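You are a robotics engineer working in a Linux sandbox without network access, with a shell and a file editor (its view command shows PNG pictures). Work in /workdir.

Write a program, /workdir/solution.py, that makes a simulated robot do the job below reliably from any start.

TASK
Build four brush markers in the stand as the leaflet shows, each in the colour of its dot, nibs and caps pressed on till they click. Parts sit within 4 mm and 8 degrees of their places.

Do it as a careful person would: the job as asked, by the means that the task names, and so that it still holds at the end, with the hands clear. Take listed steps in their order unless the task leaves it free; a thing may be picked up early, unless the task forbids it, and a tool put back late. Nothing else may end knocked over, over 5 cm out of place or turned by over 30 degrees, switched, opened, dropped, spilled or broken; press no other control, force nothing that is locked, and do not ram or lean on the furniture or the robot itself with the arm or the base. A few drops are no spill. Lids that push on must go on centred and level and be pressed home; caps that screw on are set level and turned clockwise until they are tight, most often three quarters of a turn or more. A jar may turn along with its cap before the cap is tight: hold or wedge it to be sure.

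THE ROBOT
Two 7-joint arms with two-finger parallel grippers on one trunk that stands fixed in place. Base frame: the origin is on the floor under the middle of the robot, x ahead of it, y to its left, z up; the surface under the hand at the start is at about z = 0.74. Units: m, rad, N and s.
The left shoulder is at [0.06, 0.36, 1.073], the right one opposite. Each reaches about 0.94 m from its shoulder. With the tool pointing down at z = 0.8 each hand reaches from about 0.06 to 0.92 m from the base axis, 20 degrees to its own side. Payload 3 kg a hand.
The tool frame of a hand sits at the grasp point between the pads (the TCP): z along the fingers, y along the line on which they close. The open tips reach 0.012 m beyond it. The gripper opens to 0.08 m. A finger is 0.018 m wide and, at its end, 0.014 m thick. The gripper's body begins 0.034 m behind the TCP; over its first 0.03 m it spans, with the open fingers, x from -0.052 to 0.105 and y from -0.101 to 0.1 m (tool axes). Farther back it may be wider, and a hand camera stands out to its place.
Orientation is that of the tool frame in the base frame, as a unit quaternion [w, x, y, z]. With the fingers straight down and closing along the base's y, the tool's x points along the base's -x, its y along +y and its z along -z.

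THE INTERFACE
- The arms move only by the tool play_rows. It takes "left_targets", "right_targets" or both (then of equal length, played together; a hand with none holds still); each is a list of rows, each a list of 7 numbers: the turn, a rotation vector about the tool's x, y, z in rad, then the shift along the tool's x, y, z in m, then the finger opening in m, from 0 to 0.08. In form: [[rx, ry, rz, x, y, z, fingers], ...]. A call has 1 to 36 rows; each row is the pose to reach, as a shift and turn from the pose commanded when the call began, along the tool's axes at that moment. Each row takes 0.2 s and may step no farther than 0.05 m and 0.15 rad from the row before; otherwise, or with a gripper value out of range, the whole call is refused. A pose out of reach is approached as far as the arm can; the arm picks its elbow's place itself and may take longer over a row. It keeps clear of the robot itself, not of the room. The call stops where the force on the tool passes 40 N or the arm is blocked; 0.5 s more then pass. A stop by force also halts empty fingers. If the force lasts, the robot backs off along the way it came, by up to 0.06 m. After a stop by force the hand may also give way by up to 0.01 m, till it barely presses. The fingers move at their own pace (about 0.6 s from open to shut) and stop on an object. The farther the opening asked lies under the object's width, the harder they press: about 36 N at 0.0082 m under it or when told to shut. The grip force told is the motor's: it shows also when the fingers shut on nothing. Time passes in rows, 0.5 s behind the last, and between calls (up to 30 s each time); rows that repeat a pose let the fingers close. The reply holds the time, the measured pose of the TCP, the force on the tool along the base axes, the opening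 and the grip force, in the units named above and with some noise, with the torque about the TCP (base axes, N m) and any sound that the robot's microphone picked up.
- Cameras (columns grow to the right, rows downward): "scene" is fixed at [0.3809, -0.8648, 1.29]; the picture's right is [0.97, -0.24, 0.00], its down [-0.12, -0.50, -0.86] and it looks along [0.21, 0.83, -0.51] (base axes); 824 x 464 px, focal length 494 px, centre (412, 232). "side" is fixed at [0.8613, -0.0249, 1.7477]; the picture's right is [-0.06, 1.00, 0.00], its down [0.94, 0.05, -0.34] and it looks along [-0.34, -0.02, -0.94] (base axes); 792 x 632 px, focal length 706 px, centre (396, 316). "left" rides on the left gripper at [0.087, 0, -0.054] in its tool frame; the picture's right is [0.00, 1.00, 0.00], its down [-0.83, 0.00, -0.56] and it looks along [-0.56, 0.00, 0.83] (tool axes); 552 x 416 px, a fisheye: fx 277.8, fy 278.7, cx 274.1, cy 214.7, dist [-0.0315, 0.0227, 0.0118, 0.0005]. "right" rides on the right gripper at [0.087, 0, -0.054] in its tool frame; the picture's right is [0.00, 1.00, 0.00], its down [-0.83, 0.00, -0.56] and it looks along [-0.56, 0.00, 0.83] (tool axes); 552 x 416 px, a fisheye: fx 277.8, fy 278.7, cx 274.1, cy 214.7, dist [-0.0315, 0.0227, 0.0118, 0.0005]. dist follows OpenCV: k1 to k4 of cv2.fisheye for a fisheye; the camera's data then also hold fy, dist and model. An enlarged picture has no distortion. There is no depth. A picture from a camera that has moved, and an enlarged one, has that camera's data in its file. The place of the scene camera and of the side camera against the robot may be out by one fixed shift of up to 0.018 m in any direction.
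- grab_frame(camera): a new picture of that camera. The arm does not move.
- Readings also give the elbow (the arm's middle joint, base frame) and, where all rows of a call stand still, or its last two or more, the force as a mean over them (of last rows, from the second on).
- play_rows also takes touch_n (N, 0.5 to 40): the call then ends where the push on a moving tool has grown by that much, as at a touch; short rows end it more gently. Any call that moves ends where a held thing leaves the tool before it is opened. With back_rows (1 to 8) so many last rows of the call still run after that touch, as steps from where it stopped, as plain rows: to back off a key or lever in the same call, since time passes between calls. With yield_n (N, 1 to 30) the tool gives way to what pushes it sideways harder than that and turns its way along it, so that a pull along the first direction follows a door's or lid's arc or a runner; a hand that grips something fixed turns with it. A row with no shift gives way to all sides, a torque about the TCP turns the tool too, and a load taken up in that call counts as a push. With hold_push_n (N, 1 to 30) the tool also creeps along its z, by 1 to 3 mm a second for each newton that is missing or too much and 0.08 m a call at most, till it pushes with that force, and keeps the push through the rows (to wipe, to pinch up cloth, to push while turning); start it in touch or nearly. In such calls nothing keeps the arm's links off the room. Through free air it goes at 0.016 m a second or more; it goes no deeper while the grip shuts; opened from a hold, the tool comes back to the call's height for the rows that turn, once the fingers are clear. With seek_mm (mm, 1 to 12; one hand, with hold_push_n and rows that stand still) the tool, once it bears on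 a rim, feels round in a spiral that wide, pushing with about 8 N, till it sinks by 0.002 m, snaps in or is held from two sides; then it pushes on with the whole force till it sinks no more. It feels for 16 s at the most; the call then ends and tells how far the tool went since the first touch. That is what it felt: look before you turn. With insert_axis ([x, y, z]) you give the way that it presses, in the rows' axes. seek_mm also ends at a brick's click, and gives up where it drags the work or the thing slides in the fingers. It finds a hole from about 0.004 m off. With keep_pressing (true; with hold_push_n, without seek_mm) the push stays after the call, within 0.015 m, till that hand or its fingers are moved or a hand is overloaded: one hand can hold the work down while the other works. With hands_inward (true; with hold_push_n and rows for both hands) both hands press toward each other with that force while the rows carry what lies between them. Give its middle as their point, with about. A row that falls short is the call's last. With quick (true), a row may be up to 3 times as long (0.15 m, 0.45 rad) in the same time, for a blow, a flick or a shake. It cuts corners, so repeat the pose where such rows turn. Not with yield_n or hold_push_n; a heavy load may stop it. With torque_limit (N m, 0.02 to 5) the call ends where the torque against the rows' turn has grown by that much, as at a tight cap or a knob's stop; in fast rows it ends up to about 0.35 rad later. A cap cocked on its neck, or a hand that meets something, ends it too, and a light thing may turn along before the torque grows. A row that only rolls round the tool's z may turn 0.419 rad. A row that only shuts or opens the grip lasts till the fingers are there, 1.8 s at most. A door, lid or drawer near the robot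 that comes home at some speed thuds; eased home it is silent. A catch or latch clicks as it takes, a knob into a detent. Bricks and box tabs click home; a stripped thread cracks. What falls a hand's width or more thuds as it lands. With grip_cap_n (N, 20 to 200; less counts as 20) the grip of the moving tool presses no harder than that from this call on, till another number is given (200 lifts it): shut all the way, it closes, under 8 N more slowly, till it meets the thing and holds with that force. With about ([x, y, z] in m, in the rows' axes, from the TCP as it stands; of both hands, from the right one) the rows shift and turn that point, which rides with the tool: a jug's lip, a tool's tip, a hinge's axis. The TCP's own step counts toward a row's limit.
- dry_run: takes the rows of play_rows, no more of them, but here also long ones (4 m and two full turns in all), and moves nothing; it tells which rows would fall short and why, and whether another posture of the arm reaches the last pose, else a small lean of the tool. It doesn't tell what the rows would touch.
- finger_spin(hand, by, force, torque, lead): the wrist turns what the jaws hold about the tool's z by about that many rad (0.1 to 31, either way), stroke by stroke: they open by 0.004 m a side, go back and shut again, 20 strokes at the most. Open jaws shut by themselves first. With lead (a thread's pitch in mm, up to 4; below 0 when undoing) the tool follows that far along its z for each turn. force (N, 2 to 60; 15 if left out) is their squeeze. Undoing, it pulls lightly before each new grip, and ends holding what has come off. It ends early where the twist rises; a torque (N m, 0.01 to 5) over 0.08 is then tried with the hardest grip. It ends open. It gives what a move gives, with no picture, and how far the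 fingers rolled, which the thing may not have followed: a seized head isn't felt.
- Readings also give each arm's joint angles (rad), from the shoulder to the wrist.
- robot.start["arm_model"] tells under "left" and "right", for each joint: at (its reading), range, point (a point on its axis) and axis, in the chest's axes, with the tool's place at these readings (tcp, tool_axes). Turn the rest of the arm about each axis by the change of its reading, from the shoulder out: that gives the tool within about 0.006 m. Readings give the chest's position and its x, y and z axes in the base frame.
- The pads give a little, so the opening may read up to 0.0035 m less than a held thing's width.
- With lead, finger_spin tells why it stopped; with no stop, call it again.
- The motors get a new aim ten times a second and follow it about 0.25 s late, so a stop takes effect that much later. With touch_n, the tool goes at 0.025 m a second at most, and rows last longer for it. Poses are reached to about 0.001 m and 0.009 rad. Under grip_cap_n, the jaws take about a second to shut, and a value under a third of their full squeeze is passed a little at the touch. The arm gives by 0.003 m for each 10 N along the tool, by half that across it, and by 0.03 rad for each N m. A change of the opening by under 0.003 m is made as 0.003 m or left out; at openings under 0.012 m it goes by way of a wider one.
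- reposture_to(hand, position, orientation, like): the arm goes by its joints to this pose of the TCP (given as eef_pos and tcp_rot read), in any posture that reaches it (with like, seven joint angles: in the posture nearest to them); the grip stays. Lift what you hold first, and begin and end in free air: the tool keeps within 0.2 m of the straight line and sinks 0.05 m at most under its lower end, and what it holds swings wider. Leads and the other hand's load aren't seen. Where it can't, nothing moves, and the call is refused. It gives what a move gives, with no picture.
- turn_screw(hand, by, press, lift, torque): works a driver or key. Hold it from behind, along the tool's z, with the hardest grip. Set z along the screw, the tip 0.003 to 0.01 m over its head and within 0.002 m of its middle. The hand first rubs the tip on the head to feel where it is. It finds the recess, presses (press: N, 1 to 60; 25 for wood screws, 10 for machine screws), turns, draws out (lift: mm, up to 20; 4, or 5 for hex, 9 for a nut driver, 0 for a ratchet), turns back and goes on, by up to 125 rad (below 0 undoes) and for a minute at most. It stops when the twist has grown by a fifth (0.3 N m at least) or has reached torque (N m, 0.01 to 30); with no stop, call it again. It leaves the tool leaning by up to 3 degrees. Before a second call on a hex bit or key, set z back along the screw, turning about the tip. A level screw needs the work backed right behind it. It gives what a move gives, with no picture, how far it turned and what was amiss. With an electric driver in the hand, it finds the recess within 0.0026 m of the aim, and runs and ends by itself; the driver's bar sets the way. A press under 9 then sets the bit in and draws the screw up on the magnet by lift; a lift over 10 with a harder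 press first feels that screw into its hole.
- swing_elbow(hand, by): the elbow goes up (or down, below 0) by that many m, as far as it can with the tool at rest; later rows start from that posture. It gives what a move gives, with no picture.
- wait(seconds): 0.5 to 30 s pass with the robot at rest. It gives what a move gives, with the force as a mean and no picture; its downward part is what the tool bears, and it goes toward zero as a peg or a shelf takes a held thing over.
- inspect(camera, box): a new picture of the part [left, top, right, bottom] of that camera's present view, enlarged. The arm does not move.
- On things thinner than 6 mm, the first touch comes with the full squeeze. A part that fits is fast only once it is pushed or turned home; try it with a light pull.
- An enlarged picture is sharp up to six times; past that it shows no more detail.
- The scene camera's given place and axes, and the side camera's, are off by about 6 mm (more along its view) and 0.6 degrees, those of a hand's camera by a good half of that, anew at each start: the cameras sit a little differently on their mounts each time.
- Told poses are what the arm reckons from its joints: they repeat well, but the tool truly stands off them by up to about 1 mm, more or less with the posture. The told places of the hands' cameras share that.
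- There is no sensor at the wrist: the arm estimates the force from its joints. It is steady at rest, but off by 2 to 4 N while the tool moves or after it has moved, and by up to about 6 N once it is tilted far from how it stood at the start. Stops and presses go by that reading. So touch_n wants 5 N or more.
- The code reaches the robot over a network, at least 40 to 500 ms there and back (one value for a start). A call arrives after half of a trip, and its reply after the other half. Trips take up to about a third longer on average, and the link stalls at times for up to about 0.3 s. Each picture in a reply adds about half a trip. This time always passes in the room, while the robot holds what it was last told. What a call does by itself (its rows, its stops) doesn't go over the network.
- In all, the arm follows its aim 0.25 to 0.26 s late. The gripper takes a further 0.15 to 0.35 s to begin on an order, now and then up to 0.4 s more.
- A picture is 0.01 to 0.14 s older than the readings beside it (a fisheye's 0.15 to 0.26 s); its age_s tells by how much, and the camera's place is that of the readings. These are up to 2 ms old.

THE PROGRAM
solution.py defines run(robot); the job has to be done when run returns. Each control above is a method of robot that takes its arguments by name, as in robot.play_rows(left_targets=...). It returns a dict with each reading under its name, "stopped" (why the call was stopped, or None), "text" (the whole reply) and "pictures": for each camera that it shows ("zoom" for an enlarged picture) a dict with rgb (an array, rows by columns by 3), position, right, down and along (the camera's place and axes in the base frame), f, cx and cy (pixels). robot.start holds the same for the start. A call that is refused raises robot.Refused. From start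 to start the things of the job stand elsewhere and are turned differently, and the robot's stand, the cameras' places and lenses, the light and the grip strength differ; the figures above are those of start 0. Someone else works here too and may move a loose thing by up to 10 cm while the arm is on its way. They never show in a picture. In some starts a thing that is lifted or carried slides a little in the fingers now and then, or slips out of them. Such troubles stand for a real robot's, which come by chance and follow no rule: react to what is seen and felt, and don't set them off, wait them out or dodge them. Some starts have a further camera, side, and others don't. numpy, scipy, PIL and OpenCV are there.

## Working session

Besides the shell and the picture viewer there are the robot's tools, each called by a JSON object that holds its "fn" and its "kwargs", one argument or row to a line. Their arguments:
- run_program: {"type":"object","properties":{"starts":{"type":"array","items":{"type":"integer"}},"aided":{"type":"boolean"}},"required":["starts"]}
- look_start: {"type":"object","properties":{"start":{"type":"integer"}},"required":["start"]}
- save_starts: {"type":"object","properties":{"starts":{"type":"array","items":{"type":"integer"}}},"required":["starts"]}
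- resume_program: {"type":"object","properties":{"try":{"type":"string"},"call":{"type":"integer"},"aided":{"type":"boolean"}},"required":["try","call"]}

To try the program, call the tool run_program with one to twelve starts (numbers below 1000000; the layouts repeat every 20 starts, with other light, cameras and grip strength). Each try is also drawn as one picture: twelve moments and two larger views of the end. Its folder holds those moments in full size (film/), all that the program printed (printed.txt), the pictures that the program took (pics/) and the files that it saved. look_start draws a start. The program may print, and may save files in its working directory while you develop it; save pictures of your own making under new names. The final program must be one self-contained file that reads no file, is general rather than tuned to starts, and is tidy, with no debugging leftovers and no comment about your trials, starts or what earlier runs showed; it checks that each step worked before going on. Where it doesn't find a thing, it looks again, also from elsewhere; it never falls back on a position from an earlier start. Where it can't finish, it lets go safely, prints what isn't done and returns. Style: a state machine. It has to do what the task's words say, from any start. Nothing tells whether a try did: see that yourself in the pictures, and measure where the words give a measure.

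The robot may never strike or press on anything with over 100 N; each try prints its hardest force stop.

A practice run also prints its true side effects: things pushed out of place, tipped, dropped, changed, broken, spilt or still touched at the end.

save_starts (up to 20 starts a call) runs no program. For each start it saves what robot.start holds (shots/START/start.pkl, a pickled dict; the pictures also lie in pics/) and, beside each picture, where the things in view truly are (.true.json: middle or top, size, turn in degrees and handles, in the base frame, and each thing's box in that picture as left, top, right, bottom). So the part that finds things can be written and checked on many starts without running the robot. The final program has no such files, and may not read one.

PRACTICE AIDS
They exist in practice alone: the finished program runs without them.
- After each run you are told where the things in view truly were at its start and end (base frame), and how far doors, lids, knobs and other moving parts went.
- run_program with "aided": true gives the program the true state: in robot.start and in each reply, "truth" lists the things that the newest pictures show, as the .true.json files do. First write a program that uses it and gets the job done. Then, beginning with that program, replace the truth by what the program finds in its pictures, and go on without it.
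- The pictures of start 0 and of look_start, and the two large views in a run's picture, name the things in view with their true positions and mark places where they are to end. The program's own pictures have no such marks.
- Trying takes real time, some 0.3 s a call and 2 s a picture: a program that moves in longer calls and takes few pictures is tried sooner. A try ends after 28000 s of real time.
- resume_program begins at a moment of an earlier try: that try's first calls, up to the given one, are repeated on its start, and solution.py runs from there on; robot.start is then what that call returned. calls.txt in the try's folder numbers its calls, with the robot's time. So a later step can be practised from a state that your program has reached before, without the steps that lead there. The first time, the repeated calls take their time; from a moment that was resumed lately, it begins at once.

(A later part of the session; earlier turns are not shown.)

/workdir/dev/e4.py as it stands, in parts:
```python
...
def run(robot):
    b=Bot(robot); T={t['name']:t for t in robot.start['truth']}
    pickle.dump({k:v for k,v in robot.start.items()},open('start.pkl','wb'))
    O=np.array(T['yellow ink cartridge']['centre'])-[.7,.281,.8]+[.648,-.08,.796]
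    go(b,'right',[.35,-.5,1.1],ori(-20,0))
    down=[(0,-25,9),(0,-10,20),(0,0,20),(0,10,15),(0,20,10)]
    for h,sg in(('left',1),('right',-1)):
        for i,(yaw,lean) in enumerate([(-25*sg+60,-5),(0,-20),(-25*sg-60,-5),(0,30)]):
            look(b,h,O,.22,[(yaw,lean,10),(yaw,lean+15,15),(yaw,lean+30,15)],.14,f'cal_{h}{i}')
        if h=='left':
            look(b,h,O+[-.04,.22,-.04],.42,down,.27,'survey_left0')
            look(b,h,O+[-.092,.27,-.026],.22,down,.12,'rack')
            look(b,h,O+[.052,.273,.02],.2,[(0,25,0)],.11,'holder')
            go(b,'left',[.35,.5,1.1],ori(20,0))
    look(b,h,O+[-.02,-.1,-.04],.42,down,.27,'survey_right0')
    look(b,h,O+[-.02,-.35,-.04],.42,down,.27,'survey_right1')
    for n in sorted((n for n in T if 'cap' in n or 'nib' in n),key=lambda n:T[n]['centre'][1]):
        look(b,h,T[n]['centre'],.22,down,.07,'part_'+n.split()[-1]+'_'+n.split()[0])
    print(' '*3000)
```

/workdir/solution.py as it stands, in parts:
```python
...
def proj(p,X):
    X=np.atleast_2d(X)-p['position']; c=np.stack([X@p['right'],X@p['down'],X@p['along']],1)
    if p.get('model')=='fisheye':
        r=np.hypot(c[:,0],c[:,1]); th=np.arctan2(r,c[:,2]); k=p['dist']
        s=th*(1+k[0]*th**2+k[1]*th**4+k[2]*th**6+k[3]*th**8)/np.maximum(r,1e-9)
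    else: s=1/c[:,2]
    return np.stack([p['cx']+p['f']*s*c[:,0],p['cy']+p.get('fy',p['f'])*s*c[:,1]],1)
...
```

View /workdir/out/a.jpg

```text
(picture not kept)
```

```bash
cd /workdir; mkdir -p src
cat > src/10_geometry.py <<'E'
"""Builds four brush markers in their stand: barrels, cartridges, nibs, caps.

The hand cameras are calibrated on the stand. Parts are found by colour and
measured by their outlines. A lying part is taken with the hand leaning toward
its lower end, so that a quarter turn of the hand stands it upright and leaves
the camera looking at the joint from the side. A part that can't be taken that
way is first laid down on a free patch of the board.
"""
from collections import namedtuple
from functools import cached_property
from itertools import permutations, product

import cv2
import numpy as np
from scipy.optimize import least_squares
from scipy.spatial.transform import Rotation

# ---------------------------------------------------------------- geometry

X, Y, Z = np.eye(3)
MM = 0.001


def norm(v):
    return np.linalg.norm(v, axis=-1)


def unit(v):
    return v / np.maximum(norm(v), 1e-12)[..., None]


def ramp(value, zero, one):
    return np.clip((value - zero) / (one - zero), 0, 1)


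def turn(axis, degrees):
    return Rotation.from_rotvec(axis * np.radians(degrees)).as_matrix()


def degrees_between(a, b):
    return np.degrees(np.arctan2(norm(np.cross(a, b)), a @ b))


def turn_onto(a, b):
    """The shortest turn that brings direction a onto direction b."""
    return turn(unit(np.cross(a, b)), degrees_between(a, b))


def across(axis):
    """Two directions at right angles to the axis and to each other."""
    first = unit(np.cross(axis, Z if abs(axis[2]) < 0.9 else X))
    return first, np.cross(axis, first)


def direction(azimuth, rise=0.0):
    return turn(Z, azimuth) @ turn(Y, -rise) @ X


def steps(low, high, pitch):
    return np.linspace(low, high, int(np.ceil(abs(high - low) / pitch - 1e-9)) + 1)


class Frame:
    """A position p with axes R. Calling it maps points out of the frame."""

    def __init__(self, p=(0, 0, 0), R=None):
        self.p = np.array(p, float)
        self.R = np.eye(3) if R is None else R

    @classmethod
    def from_vector(cls, v):
        return cls(v[:3], Rotation.from_rotvec(v[3:6]).as_matrix())

    def __call__(self, points):
        return np.asarray(points) @ self.R.T + self.p

    def __mul__(self, other):
        return Frame(self(other.p), self.R @ other.R)

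    def local(self, points):
        return (np.asarray(points) - self.p) @ self.R

    def inverse(self):
        return Frame(-self.p @ self.R, self.R.T)

    def shifted(self, by):
        return Frame(self.p + by, self.R)

    def rotvec(self):
        return Rotation.from_matrix(self.R).as_rotvec()

    def toward(self, other, share):
        step = self.inverse() * other
        return self * Frame.from_vector(np.r_[step.p, step.rotvec()] * share)


class Box:
    """A block given by its x, y and z ranges in a frame, in mm."""

    def __init__(self, frame, *ranges):
        low, high = np.sort(np.array(ranges, float) * MM).T
        self.frame = frame * Frame((low + high) / 2)
        self.half = (high - low) / 2

    def distance(self, points):
        excess = abs(self.frame.local(points)) - self.half
        return norm(np.maximum(excess, 0)) + np.minimum(excess.max(-1), 0)

    def corners(self):
        return self.frame(np.array(list(product((-1, 1), repeat=3))) * self.half)

    def hides(self, eye, points):
        """Whether the block lies between the eye and each of the points."""
        start = self.frame.local(eye)
        way = self.frame.local(points) - start + 1e-12
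        a, b = (-self.half - start) / way, (self.half - start) / way
        enter, leave = np.minimum(a, b).max(-1), np.maximum(a, b).min(-1)
        return (enter < leave) & (enter < 1) & (leave > 0)


E
cat > src/20_kit.py <<'E'
# ----------------------------------------------------------------- the kit

class Shape:
    """A turned part. Stations run along its axis, from the end that goes down.

    outline: (station, radius) pairs; bands: the stations of its white rings;
    seat: how high its lower end sits over the stand's top. All given in mm.
    """

    def __init__(self, name, outline, bands, seat):
        self.name = name
        self.stations, self.radii = np.array(outline, float).T * MM
        self.bands = np.array(bands, float).reshape(-1, 2) * MM
        self.seat = seat * MM
        self.length = self.stations[-1]
        self.radius = self.radii.max()

    def radius_at(self, station):
        return np.interp(station, self.stations, self.radii)


BARREL = Shape("barrel", [(0, 8.5), (1.5, 9.8), (78, 9.8), (78.01, 6.8), (85, 6.8), (86, 6.2)],
               [(65.5, 69.5), (71.3, 72.5)], -36)
CARTRIDGE = Shape("cartridge", [(0, 4), (1, 4.9), (87, 4.9), (88, 4)], [(4, 8), (80, 84)], -24)
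NIB = Shape("nib", [(0, 8.5), (24, 8.5), (36, 3.3), (36.01, 2.8), (41, 2.3), (47, 0.3)], [], 42)
CAP = Shape("cap", [(0, 10.5), (49.5, 10.5), (51, 9.3)], [(1, 5)], 42)
SHAPES = (BARREL, CARTRIDGE, NIB, CAP)

# Hue, how far it may stray (degrees), and the saturation that a part shows at least.
COLOURS = {"pink": (335, 22, 0.3), "yellow": (51, 12, 0.6),
           "teal": (170, 28, 0.35), "purple": (272, 22, 0.35)}

# The stand's frame: origin on its top amid the holes, y along them, dots on the -x side.
HOLES = np.outer([-1.5, -0.5, 0.5, 1.5], Y) * 58 * MM
HOLE_RADIUS = 11.4 * MM
DOT_RADIUS = 8 * MM
TOP_DOTS = HOLES - 30 * MM * X
FRONT_DOTS = HOLES - 43 * MM * X - 22.4 * MM * Z
STAND = ((-43, 27), (-125, 125), (-44, 0))
BOARD_TOP = -44 * MM
TABLE_TOP = -56 * MM


class Body:
    """A shape somewhere in space: its lower end and the direction to its top."""

    def __init__(self, shape, foot, axis):
        self.shape = shape
        self.foot = np.array(foot, float)
        self.axis = unit(np.array(axis, float))

    @classmethod
    def around(cls, shape, middle, axis):
        return cls(shape, middle - unit(axis) * shape.length / 2, axis)

    @property
    def middle(self):
        return self.at(self.shape.length / 2)

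    def at(self, station):
        return self.foot + np.multiply.outer(station, self.axis)

    def moved(self, frame):
        return Body(self.shape, frame(self.foot), frame.R @ self.axis)

    def apart(self, other):
        """How far the ends of the two bodies are from each other at most."""
        ends = np.array([0, self.shape.length])
        return norm(self.at(ends) - other.at(ends)).max()

    def rings(self, stations, count=16):
        angles = np.linspace(0, 2 * np.pi, count, endpoint=False)
        ring = np.stack([np.cos(angles), np.sin(angles)], 1) @ across(self.axis)
        return self.at(stations)[:, None] + np.multiply.outer(self.shape.radius_at(stations), ring)

    def surface(self):
        return self.rings(steps(0, self.shape.length, 6 * MM), 12).reshape(-1, 3)

    def distance(self, points):
        offset = points - self.foot
        station = offset @ self.axis
        side = np.sqrt(abs((offset ** 2).sum(-1) - station ** 2)) - self.shape.radius_at(station)
        end = np.maximum(-station, station - self.shape.length)
        return (np.hypot(np.maximum(side, 0), np.maximum(end, 0))
                + np.minimum(np.maximum(side, end), 0))

    def hides(self, eye, points):
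        """Whether the body lies between the eye and each of the points."""
        back = unit(eye - points)
        nearest = ((self.middle - points) * back).sum(-1)
        reach = np.maximum(nearest[:, None] + steps(-0.04, 0.04, 2 * MM), 0)
        return self.distance(points[:, None] + back[:, None] * reach[..., None]).min(1) < -0.2 * MM

    def contour(self, eye, pitch=2 * MM):
        """Where its colour ends as seen from the eye: points, tangents, outward directions."""
        shape, axis = self.shape, self.axis
        height = (eye - self.foot) @ axis
        toward = eye - self.at(height)
        span = max(norm(toward), 1e-6)
        toward = toward / span
        side = np.cross(axis, toward)
        stations = np.r_[0, shape.stations, shape.length]
        radii = np.r_[0, shape.radii, 0]
        faces = unit(np.stack([np.diff(stations), -np.diff(radii)], 1))
        pieces = []

        def circle(radius):
            angles = steps(-np.pi, np.pi, 0.75 * pitch / radius)[:-1]
            return np.outer(np.cos(angles), toward) + np.outer(np.sin(angles), side)

        def facing(points, normals):
            return (unit(eye - points) * normals).sum(1)

        for i, (outward, upward) in enumerate(faces):
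            cosine = (radii[i] - (height - stations[i]) * upward / max(outward, 1e-6)) / span
            if stations[i + 1] - stations[i] > 3 * MM and abs(cosine) < 1:
                along = steps(stations[i] + MM, stations[i + 1] - MM, pitch)
                for low, high in shape.bands:
                    along = along[(along < low - MM) | (along > high + MM)]
                for sign in (-1, 1):
                    spoke = cosine * toward + sign * np.sqrt(1 - cosine ** 2) * side
                    points = self.at(along) + np.outer(shape.radius_at(along), spoke)
                    pieces.append(np.broadcast_arrays(points, outward * axis - upward * spoke,
                                                      outward * spoke + upward * axis))
            if i and radii[i] > MM:
                spokes = circle(radii[i])
                points = self.at(stations[i]) + radii[i] * spokes
                below, above = (face[0] * spokes + face[1] * axis for face in faces[i - 1:i + 1])
                convex = faces[i - 1, 0] * upward > faces[i - 1, 1] * outward
                rim = convex & (facing(points, below) * facing(points, above) < 0)
                weights = abs(facing(points, above))[:, None], abs(facing(points, below))[:, None]
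                pieces.append((points[rim], np.cross(axis, spokes)[rim],
                               unit(below * weights[0] + above * weights[1])[rim]))
        for band in shape.bands:
            for station, sign in zip(band, (1, -1)):
                spokes = circle(shape.radius)
                points = self.at(station) + shape.radius * spokes
                front = facing(points, spokes) > 0.35
                pieces.append(np.broadcast_arrays(points[front], np.cross(axis, spokes)[front],
                                                  sign * axis))
        return [np.vstack(column) for column in zip(*pieces)]


E
cat > src/30_vision.py <<'E'
# ------------------------------------------------------------------ vision

def camera_frame(picture):
    axes = np.stack([picture[name] for name in ("right", "down", "along")], 1)
    return Frame(picture["position"], Rotation.from_matrix(axes).as_matrix())


def sample(image, pixels):
    pixels = np.clip(np.atleast_2d(pixels), -9999, 9999).astype(np.float32)
    if pixels.ndim == 2:
        return sample(image, pixels[None])[0]
    return cv2.remap(image, pixels, None, cv2.INTER_LINEAR)


class View:
    """A picture without distortion, with the camera's place and what blocks its sight."""

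    def __init__(self, picture, correction=Frame(), balance=1.0):
        self.rgb = (picture["rgb"] / balance).astype(np.float32)
        self.told = camera_frame(picture)
        self.camera = self.told * correction
        self.f = picture["f"]
        self.centre = np.array([picture["cx"], picture["cy"]]) - 0.5
        self.size = np.array(self.rgb.shape[1::-1])
        self.tool = None
        self.blinds = []
        self.likenesses = {}

    @cached_property
    def smooth(self):
        return cv2.GaussianBlur(self.rgb, (0, 0), 0.8)

    @cached_property
    def hsv(self):
        """Hue, saturation and value; the saturation of nearly black pixels is played down."""
        return cv2.split(cv2.cvtColor(self.smooth + 4, cv2.COLOR_RGB2HSV))

    def likeness(self, colour):
        """For each pixel, from 0 to 1, how much it looks like a part of this colour."""
        if colour not in self.likenesses:
            hue, stray, least = COLOURS[colour]
            off = abs((self.hsv[0] - hue + 180) % 360 - 180)
            self.likenesses[colour] = (ramp(off, 1.3 * stray, 0.7 * stray)
                                       * ramp(self.hsv[1], least - 0.12, least + 0.08))
        return self.likenesses[colour]

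    def project(self, points, camera=None):
        local = (camera or self.camera).local(points)
        return self.centre + self.f * local[..., :2] / np.maximum(local[..., 2:], 1e-3)

    def cast(self, pixel, height):
        """The point at that height which the pixel shows."""
        ray = self.camera.R @ np.r_[(pixel - self.centre) / self.f, 1]
        return self.camera.p + ray * (height - self.camera.p[2]) / min(ray[2], -1e-3)

    def scale(self, point):
        """Pixels to the metre at that point."""
        return self.f / max(self.camera.local(point)[2], 0.02)

    def shows(self, points, solids=(), border=3):
        pixels = self.project(points)
        seen = ((pixels > border) & (pixels < self.size - 1 - border)).all(-1)
        for solid in [*self.blinds, *solids]:
            seen[seen] = ~solid.hides(self.camera.p, points[seen])
        return seen

    def normals(self, points, tangents, outward=None):
        pixels = self.project(points)
        normals = unit(self.project(points + 1e-4 * tangents) - pixels)[:, ::-1] * [1, -1]
        if outward is not None:
            normals *= np.sign(((self.project(points + 1e-4 * outward) - pixels)
                                * normals).sum(1, keepdims=True))
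        return pixels, normals

    def edges(self, pixels, normals, reach, colour=None):
        """The best edge within reach along each normal, and whether there is one.

        With a colour, it has to be an edge at which that colour ends.
        """
        count = int(2 * reach) + 7
        offsets = np.arange(-count, count + 1) / 2
        lines = pixels[:, None] + normals[:, None] * offsets[:, None]
        shades = sample(self.smooth, lines)
        slope = norm(shades[:, 8:-4] - shades[:, 4:-8])
        offsets = offsets[6:-6]
        merit = slope / (slope + 15) * (1 - 0.3 * (offsets / reach) ** 2)
        if colour:
            like = sample(self.likeness(colour), lines)
            inside = np.maximum(like[:, :-12], like[:, 3:-9])
            merit *= np.maximum(inside - 0.85 * like[:, 12:], 0)
        peak = (slope[:, 1:-1] >= slope[:, :-2]) & (slope[:, 1:-1] >= slope[:, 2:])
        merit = merit[:, 1:-1] * peak
        rows, best = np.arange(len(pixels)), merit.argmax(1)
        before, at, after = (slope[rows, best + k] for k in range(3))
        shift = np.clip((before - after) / np.minimum(before - 2 * at + after, -1e-6), -1, 1) / 4
        found = (merit[rows, best] > 0.13) & (at > 5)
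        return pixels + normals * (offsets[best + 1] + shift)[:, None], found

    def plan(self, image, frame, xs, ys):
        """The image as seen on the x-y plane of a frame: rows along x, columns along y."""
        grid = np.stack(np.meshgrid(xs, ys, [0], indexing="ij"), -1)[:, :, 0]
        return sample(image, self.project(frame(grid)))


def match_on_plane(view, image, plane, spans, pattern, pitch, yaws):
    """Where a pattern fits best on a level plane: (correlation, frame at its middle)."""
    xs, ys = (np.arange(-span, span, pitch) for span in spans)
    middle = (np.array(pattern.shape) - 1) / 2 * pitch
    best = (-1, plane)
    for yaw in yaws:
        frame = plane * Frame(R=turn(Z, yaw))
        fit = cv2.matchTemplate(view.plan(image, frame, xs, ys), pattern, cv2.TM_CCOEFF_NORMED)
        row, column = np.unravel_index(fit.argmax(), fit.shape)
        if fit[row, column] > best[0]:
            best = (fit[row, column], frame * Frame([xs[row] + middle[0], ys[column] + middle[1], 0]))
    return best


def spot_stand(view, height):
    """A first guess at the stand, a pale block with four dark holes: (correlation, frame)."""
    pitch = 3 * MM
    grid = np.stack(np.meshgrid(np.arange(-18, 19), np.arange(-46, 47), [0], indexing="ij"), -1)
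    grid = grid[:, :, 0] * pitch
    pattern = Box(Frame(), *STAND).distance(grid) <= 0
    for centres, radius in ((HOLES, HOLE_RADIUS), (TOP_DOTS, DOT_RADIUS)):
        pattern &= norm(grid[:, :, None] - centres).min(-1) > radius
    pattern = cv2.GaussianBlur(pattern.astype(np.float32), (0, 0), 1)
    return match_on_plane(view, view.smooth.min(2), Frame([0.6, 0, height]), (0.45, 0.6),
                          pattern, pitch, range(-45, 46, 3))


def stand_lines(eye):
    """The stand's sharp lines that face the eye, in its frame: points and tangents."""
    angles = np.linspace(0, 2 * np.pi, 24, endpoint=False)
    circles = [(TOP_DOTS, DOT_RADIUS, Z), (HOLES, HOLE_RADIUS, Z), (FRONT_DOTS, DOT_RADIUS, -X)]
    pieces = []
    for centres, radius, normal in circles:
        spokes = np.stack([np.cos(angles), np.sin(angles)], 1) @ across(normal)
        pieces += [(centre + radius * spokes, np.cross(normal, spokes))
                   for centre in centres if unit(eye - centre) @ normal > 0.3]
    xs, ys, _ = np.array(STAND) * MM
    for x in xs:
        pieces.append(np.broadcast_arrays(x * X + np.outer(steps(*ys * 0.9, 8 * MM), Y), Y))
    for y in ys:
        pieces.append(np.broadcast_arrays(y * Y + np.outer(steps(*xs * 0.6, 4 * MM), X), X))
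    return [np.vstack(column) for column in zip(*pieces)]


def fit_stand(views, stand, correction, calibrate, slacks, solids=()):
    """Fits the stand's lines to the views of one camera, and that camera's mount if asked.

    Gives the stand, the mount's correction, and the share of the lines that was met.
    """
    def unpack(v):
        return (stand * Frame.from_vector(np.r_[v[:3], 0, 0, v[3]]),
                correction * Frame.from_vector(v[4:]))

    def misses(v):
        frame, mount = unpack(v)
        return np.concatenate([((view.project(frame(points), view.told * mount) - edges)
                                * normals).sum(1) / view.scale(frame.p)
                               for view, points, edges, normals in matches] or [[]])

    spread = np.r_[[0.05] * 3, 0.3, np.array([0.005] * 3 + [0.005] * 3) * (1 if calibrate else 1e-4)]
    v = np.zeros(10)
    for slack in slacks:
        frame, mount = unpack(v)
        matches, total = [], 0
        for view in views:
            view.camera = view.told * mount
            points, tangents = stand_lines(frame.local(view.camera.p))
            seen = view.shows(frame(points), solids)
            pixels, normals = view.normals(frame(points), tangents @ frame.R.T)
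            edges, found = view.edges(pixels, normals, max(slack * view.scale(frame.p), 1.5))
            matches.append((view, *(a[seen & found] for a in (points, edges, normals))))
            total += seen.sum()
        v = solve(misses, lambda v: v / spread, v, slack / 4, 8 * MM / 4)
    return *unpack(v), (abs(misses(v)) < 0.8 * MM).sum() / max(total, 40)


def solve(misses, doubts, v, outlier, noise, rounds=3):
    """Gauss-Newton steps on robustly weighted misses (m) and plainly weighted doubts."""
    def both(v):
        return np.r_[misses(v) / noise, doubts(v)]

    value = both(v)
    slopes = np.stack([(both(v + 1e-6 * e) - value) / 1e-6 for e in np.eye(len(v))], 1)
    count = len(value) - len(doubts(v))
    change = np.zeros(len(v))
    for _ in range(2 * rounds):
        weights = np.ones(len(value))
        weights[:count] = 1 / (1 + ((value + slopes @ change)[:count] * noise / outlier) ** 2)
        change = -np.linalg.solve(slopes.T * weights @ slopes, slopes.T * weights @ value)
    return v + change


E
cat > dev/lib.py <<'E'
import glob,pickle,time,sys,json,os
for _f in sorted(glob.glob('/workdir/src/*.py')): exec(compile(open(_f).read(),_f,'exec'))
np.set_printoptions(precision=4,suppress=True,linewidth=170)
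def L(run,tag): return pickle.load(open(f'{run}/{tag}.pkl','rb'))
def truth(run): return {t['name']:t for t in pickle.load(open(f'{run}/start.pkl','rb'))['truth']}
def true_origin(run): return np.array(truth(run)['yellow ink cartridge']['centre'])-[.7,.281,.8]+[.648,-.08,.796]
def tile(ims,cols,path='out/a.jpg',h=None):
    if h: ims=[cv2.resize(np.clip(i,0,255).astype(np.uint8),(int(i.shape[1]*h/i.shape[0]),h),interpolation=cv2.INTER_AREA) for i in ims]
    rows=[np.hstack(ims[i:i+cols]) for i in range(0,len(ims),cols)]; W=max(r.shape[1] for r in rows)
    cv2.imwrite(path,np.clip(np.vstack([np.pad(r,((0,0),(0,W-r.shape[1]),(0,0))) for r in rows]),0,255).astype(np.uint8)[...,::-1])
E
cat > dev/t1.py <<'E'
exec(open('dev/lib.py').read())
C={}
for run in sorted(glob.glob('runs/00[78]_*')):
    st=pickle.load(open(run+'/start.pkl','rb')); O=true_origin(run)
    for c in ('scene','side'):
        if c in st['pictures']:
            t=time.time(); q,F=spot_stand(View(st['pictures'][c]),.796); print(run,c,round(q,2),((F.p-O)*1e3).round(),np.degrees(F.rotvec()[2]).round(),round(time.time()-t,2))
    for h in ('left','right'):
        V=[View(L(run,f'cal_{h}{i}')[0]) for i in range(4) if os.path.exists(f'{run}/cal_{h}{i}.pkl')]
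        sp=[spot_stand(v,.796) for v in V]; F=max(sp,key=lambda s:s[0])[1]; F.p=np.mean([s[1].p for s in sp],0)
        t=time.time(); F,m,q=fit_stand(V,F,Frame(),True,np.array([8,6,4,3,2,1.5,1,1])*MM)
        print('  ',h,np.round([s[0] for s in sp],2),((F.p-O)*1e3).round(2),(F.rotvec()[2]*1e3).round(1),(m.p*1e3).round(1),(m.rotvec()*1e3).round(1),round(q,2),round(time.time()-t,2))
        C[run,h]=(F,m)
pickle.dump({k:[(f.p,f.R) for f in v] for k,v in C.items()},open('out/cal.pkl','wb'))
E
python3 dev/t1.py
```

```text
runs/007_start14 scene 0.89 [-2.  2.  0.] 0.0 0.28
runs/007_start14 side 0.74 [-8.  2.  0.] 0.0 0.23
   left [1.   1.   1.   0.88] [293.09 112.14   0.75] -454.1 [ 0.7 -1.4  0.4] [0.4 0.3 0.5] 0.22 0.05
   right [1.   0.93 1.   0.86] [154.53  60.17   2.94] -798.2 [-0.1  0.5  0.5] [ 0.4 -0.7 -0.7] 0.28 0.05
runs/007_start5 scene 0.87 [9. 3. 0.] 0.0 0.26
runs/007_start5 side 0.94 [3. 0. 0.] 0.0 0.24
   left [1.   1.   1.   0.84] [265.41  37.47   3.91] -322.0 [-2.3  0.6  0. ] [-0.3 -1.1 -0.8] 0.22 0.05
   right [1.   1.   1.   0.86] [268.64  -2.91   6.47] -795.7 [0.6 1.6 1.9] [ 0.  -0.1 -0.2] 0.18 0.05
runs/007_start6 scene 0.87 [5. 9. 0.] 0.0 0.23
runs/007_start6 side 0.93 [-7.  3.  0.] 0.0 0.24
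   left [1.   1.   1.   0.83] [283.06 -50.15   1.02] -708.7 [-2.7  0.5 -0.3] [ 0.  -1.2 -0.2] 0.24 0.05
   right [1.   1.   1.   0.85] [247.62 -43.63   6.01] -796.8 [-0.4  1.4  0.4] [-0.2 -0.   0.2] 0.18 0.05
runs/007_start9 scene 0.88 [ 2. 11.  0.] 0.0 0.22
runs/007_start9 side 1.0 [519. 117.   0.] -39.0 0.23
   left [1.   1.   1.   0.89] [273.52  50.94   2.83] -747.2 [-3.7 -0.  -0.8] [-0.2 -1.4 -0.5] 0.2 0.06
   right [1.   1.   1.   0.88] [313.59 148.18   0.31] -630.9 [0.5 0.8 0.4] [-0.   0.3  0. ] 0.24 0.05
```

```bash
cd /workdir; python3 - <<'E'
s=open('src/30_vision.py').read()
s=s.replace("""    best = (-1, plane)
    for yaw in yaws:
        frame = plane * Frame(R=turn(Z, yaw))
        fit = cv2.matchTemplate(view.plan(image, frame, xs, ys), pattern, cv2.TM_CCOEFF_NORMED)
""","""    mean = np.full(pattern.shape, 1 / pattern.size, np.float32)
    pattern = (pattern - pattern.mean()) / pattern.std() * mean
    best = (-1, plane)
    for yaw in yaws:
        frame = plane * Frame(R=turn(Z, yaw))
        plan = view.plan(image, frame, xs, ys)
        variance = correlate(plan ** 2, mean) - correlate(plan, mean) ** 2
        fit = correlate(plan, pattern) / np.sqrt(variance + 0.003)
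""").replace('''def match_on_plane(''','''def correlate(image, pattern):
    return cv2.matchTemplate(image, pattern, cv2.TM_CCORR)


def match_on_plane(''').replace("view.smooth.min(2), Frame","view.smooth.min(2) / 255, Frame")
open('src/30_vision.py','w').write(s)
E
python3 dev/t1.py
```

```text
runs/007_start14 scene 0.84 [-2.  2.  0.] 0.0 0.3
runs/007_start14 side 0.71 [-8.  2.  0.] 0.0 0.3
   left [0.58 0.6  0.64 0.77] [48.99 33.21  0.74] -15.2 [ 0.9  0.1 -0.8] [ 0.1 -0.1 -0.1] 0.25 0.05
   right [0.67 0.54 0.68 0.83] [105.09  13.93   4.46] -1.3 [-2.2  4.2 -5.2] [-0.6 -0.2  0.3] 0.27 0.06
runs/007_start5 scene 0.83 [9. 3. 0.] 0.0 0.31
runs/007_start5 side 0.91 [3. 0. 0.] 0.0 0.3
   left [0.58 0.78 0.64 0.82] [49.42 32.23  0.17] 4.1 [0.1 0.5 1.6] [-0.   0.1  0.1] 0.21 0.05
   right [0.67 0.68 0.71 0.84] [-0.12  0.59 -1.73] 1.7 [-1.8 -0.9  3.1] [-0.2 -0.2  0.4] 0.91 0.05
runs/007_start6 scene 0.83 [5. 9. 0.] 0.0 0.28
runs/007_start6 side 0.9 [-7.  3.  0.] 0.0 0.29
   left [0.59 0.74 0.61 0.8 ] [82.37 39.02  5.02] -12.1 [-2.8  2.6 -5.4] [-0.6 -0.4 -0.1] 0.27 0.05
   right [0.64 0.61 0.63 0.82] [58.02 40.68  0.18] -6.5 [1.6 1.3 0.1] [-0.8 -0.2  0.3] 0.26 0.05
runs/007_start9 scene 0.84 [ 2. 11.  0.] 0.0 0.29
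runs/007_start9 side 0.91 [ -4. -13.   0.] 0.0 0.31
   left [0.6  0.76 0.64 0.87] [106.11  -5.31  -0.06] -18.7 [0.9 0.8 2.1] [ 0.1  0.  -0.1] 0.15 0.05
   right [0.59 0.6  0.6  0.78] [103.51  -5.88  -1.25] 0.2 [-2.4  0.4  0.5] [ 0.1 -0.7 -0.1] 0.19 0.05
```

```bash
cd /workdir; python3 - <<'E'
s=open('src/30_vision.py').read()
a=s.index('def fit_stand('); 
s=s[:a]+'''def solve(misses, doubts, v, outlier, noise):
    """A Gauss-Newton step on robustly weighted misses and plainly weighted doubts."""
    def both(v):
        return np.r_[misses(v) / noise, doubts(v)]

    value = both(v)
    slopes = np.stack([(both(v + 1e-6 * e) - value) / 1e-6 for e in np.eye(len(v))], 1)
    count = len(value) - len(doubts(v))
    change = np.zeros(len(v))
    weights = np.ones(len(value))
    for _ in range(8):
        weights[:count] = 1 / (1 + ((value + slopes @ change)[:count] * noise / outlier) ** 2)
        change = -np.linalg.solve(slopes.T * weights @ slopes, slopes.T * weights @ value)
    return v + change


def match_stand(view, stand, slack, solids=()):
    """Finds edges near the stand's lines.

    Gives their misses (m) as a function of stand and camera, and how many were looked for.
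    """
    points, tangents = stand_lines(stand.local(view.camera.p))
    seen = view.shows(stand(points), solids)
    pixels, normals = view.normals(stand(points), tangents @ stand.R.T)
    scale = view.scale(stand.p)
    edges, found = view.edges(pixels, normals, max(slack * scale, 1.5))

    def misses(stand, camera=None):
        return ((view.project(stand(points), camera) - edges) * normals).sum(1)[seen & found] / scale

    return misses, seen.sum()


def fit_stand(view, guess, solids=()):
    """The stand near a guess as this view shows it, and the share of its lines that was met."""
    _, guess = spot_stand(view, guess, (0.09, 0.17), (-3, 0, 3))

    def stand(v):
        return guess * Frame.from_vector(np.r_[v[:3], 0, 0, v[3]])

    v = np.zeros(4)
    for slack in np.array([4, 4, 3, 2, 1.5, 1]) * MM:
        misses, count = match_stand(view, stand(v), slack, solids)
        v = solve(lambda v: misses(stand(v)), lambda v: v / 0.05, v, slack / 3, MM)
    return stand(v), (abs(misses(stand(v))) < 0.7 * MM).sum() / max(count, 80)


def calibrate(views, stands):
    """From one camera's views and the stand as each shows it: the true stand and camera mount."""
    matches = [match_stand(view, stand, MM)[0] for view, stand in zip(views, stands)]

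    def unpack(v):
        return stands[0] * Frame.from_vector(np.r_[v[:3], 0, 0, v[3]]), Frame.from_vector(v[4:])

    def misses(v):
        stand, mount = unpack(v)
        return np.concatenate([match(stand, view.told * mount)
                               for view, match in zip(views, matches)])

    v = np.zeros(10)
    for outlier in np.array([20, 5, 1, 0.5]) * MM:
        v = solve(misses, lambda v: v / np.r_[[0.1] * 4, [0.005] * 6], v, outlier, MM)
    return unpack(v)


def fit_body(views, body, colour, doubts, solids=(), slacks=(4, 4, 3, 2, 1.5, 1, 0.6)):
    """Fits a body's contour to the views; doubts(body) tells how unlikely a place is.

    Gives the body and, for each view, the share of its contour that was met there.
    """
    def varied(v):
        return Body.around(body.shape, body.middle + v[:3], body.axis + v[3:] @ across(body.axis))

    def misses_by_view(v):
        new = varied(v)
        R = turn_onto(body.axis, new.axis)
        return [((view.project(new.foot + (points - body.foot) @ R.T) - edges) * normals).sum(1)
                / view.scale(body.middle) for view, points, edges, normals in matches]

    for slack in np.array(slacks) * MM:
        matches, counts = [], []
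        for view in views:
            points, tangents, outward = body.contour(view.camera.p)
            seen = view.shows(points, [body, *solids])
            pixels, normals = view.normals(points, tangents, outward)
            reach = max(slack * view.scale(body.middle), 1.5)
            edges, found = view.edges(pixels, normals, reach, colour)
            matches.append((view, *(a[seen & found] for a in (points, edges, normals))))
            counts.append(max(seen.sum(), 25))
        pixel = 1 / min(view.scale(body.middle) for view in views)
        v = solve(lambda v: np.concatenate(misses_by_view(v)),
                  lambda v: np.r_[doubts(varied(v)), v[:3] / slack / 3, v[3:] * 0.008 / slack],
                  np.zeros(5), max(slack / 4, pixel / 2), max(slack / 4, pixel))
        met = [(abs(m) < 0.4 * MM + 0.7 * pixel).sum() for m in misses_by_view(v)]
        body = varied(v)
    return body, np.divide(met, counts)


'''
s=s.replace('''def spot_stand(view, height):''','''def spot_stand(view, plane, spans, yaws):''').replace("""view.smooth.min(2) / 255, Frame([0.6, 0, height]), (0.45, 0.6),
                          pattern, pitch, range(-45, 46, 3))""","view.smooth.min(2) / 255, plane, spans, pattern, pitch, yaws)")
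open('src/30_vision.py','w').write(s)
s=open('dev/t1.py').read()
s=s.replace(",.796); print(run",",Frame([.6,0,.796]),(.45,.6),range(-45,46,3)); print(run")
a=s.index("        sp=["); b=s.index("        print('  '")
s=s[:a]+"        t=time.time(); sp=[fit_stand(v,F)[::-1] for v in V]; F,m=calibrate(V,[s[1] for s in sp])\n"+s[b:]
s=s.replace("        C[run,h]","        print('      ',[((fit_stand(View(L(run,f'cal_{h}{i}')[0],m),F)[0].p-F.p)*1e3).round(1).tolist() for i in range(len(V))])\n        C[run,h]")
open('dev/t1.py','w').write(s)
E
python3 dev/t1.py | grep -v ' s[ci]'
cat >> dev/lib.py <<'E'
def cal(run,h): return [Frame(*f) for f in pickle.load(open('out/cal.pkl','rb'))[run,h]]
def V(run,tag,h=None):
    h=h or ('left' if 'left' in tag or tag in('rack','holder') else 'right')
    return View(L(run,tag)[0],cal(run,h)[1])
E
cat > dev/t2.py <<'E'
exec(open('dev/lib.py').read())
def grid(run,tag,h,z,x0,x1,y0,y1,res,step):
    v=V(run,tag); F=cal(run,h)[0]*Frame([0,0,z*MM]); im=v.plan(v.rgb,F,np.arange(x0,x1,res)*MM,np.arange(y0,y1,res)*MM).copy()
    for x in range(x0,x1,step): i=int(round((x-x0)/res)); im[i,::4]=(255,0,0); cv2.putText(im,str(x),(0,i+10),0,.35,(0,0,255))
    for y in range(y0,y1,step): i=int(round((y-y0)/res)); im[::4,i]=(255,0,0); cv2.putText(im,str(y),(i+2,22),0,.35,(0,0,255))
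    return im
r='runs/007_start6'
tile([grid(r,'survey_right1','right',-42,-280,200,-660,-100,.7,20),grid(r,'survey_left0','left',-42,-280,200,-40,480,.7,20)],2)
E
python3 dev/t2.py
```

```text
   left [0.89 0.89 0.95 0.94] [-0.18  0.66 -0.39] 2.6 [ 3.5  2.6 -4.5] [-5.   1.6  6.1] 0.71 0.13
       [[0.1, 0.1, 0.2], [-0.3, -0.0, 0.3], [0.1, -0.1, -0.3], [0.2, -0.0, -0.2]]
   right [0.96 0.97 0.97 0.99] [ 1.23 -0.18 -0.56] -1.7 [-0.8 -2.1 -2.9] [ 0.8 -1.   2.8] 0.71 0.13
       [[-0.0, -0.0, 0.5], [0.1, -0.1, -0.2], [0.0, 0.1, -0.2], [0.1, -0.1, -0.1]]
   left [0.89 0.92 0.96 1.  ] [-0.36  0.18 -0.56] 6.4 [-0.9 -1.   6. ] [-2.5  4.  -3.4] 0.91 0.13
       [[-0.2, 0.0, 0.0], [0.3, -0.7, 0.3], [-0.0, 0.1, 0.1], [0.3, 0.1, -0.2]]
   right [0.96 0.93 0.96 1.  ] [-0.2   0.64 -1.55] 2.4 [-1.9 -0.8  3. ] [-0.7  0.7  0.1] 0.91 0.12
       [[0.1, 0.1, -0.2], [-0.6, -0.1, 0.3], [0.1, -0.2, 0.4], [0.2, 0.1, -0.2]]
   left [0.92 0.95 0.98 1.  ] [ 0.58  0.32 -0.03] 1.3 [-2.8  0.8  4.5] [-2.   0.6  0.9] 0.9 0.12
       [[-0.3, -0.6, -0.5], [0.3, 0.3, -0.1], [-0.1, 0.1, 0.2], [0.2, 0.0, -0.1]]
   right [0.93 0.9  0.93 0.94] [ 0.46 -0.52 -0.06] 0.4 [-5.1 -2.7  1. ] [-1.6 -1.2 -6.7] 0.9 0.12
       [[-0.0, -0.0, 0.3], [0.1, 0.0, 0.0], [-0.1, 0.2, 0.0], [0.4, -0.2, -0.3]]
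   left [0.92 0.96 0.94 0.99] [-0.9  -0.18  0.55] -2.3 [ 2.8 -0.7 -2.8] [0.2 1.7 0.8] 0.91 0.13
       [[0.1, 0.1, -0.2], [-0.1, 0.1, 0.3], [0.0, -0.0, 0.3], [0.2, -0.2, -0.2]]
   right [0.96 0.93 0.94 0.96] [-0.04  0.35  0.22] -1.3 [-0.6 -3.9  8.8] [-2.5 -4.6 -3.7] 0.91 0.13
       [[0.0, 0.0, 0.2], [-0.1, 0.0, -0.1], [0.1, 0.1, -0.1], [0.0, -0.1, -0.0]]
```

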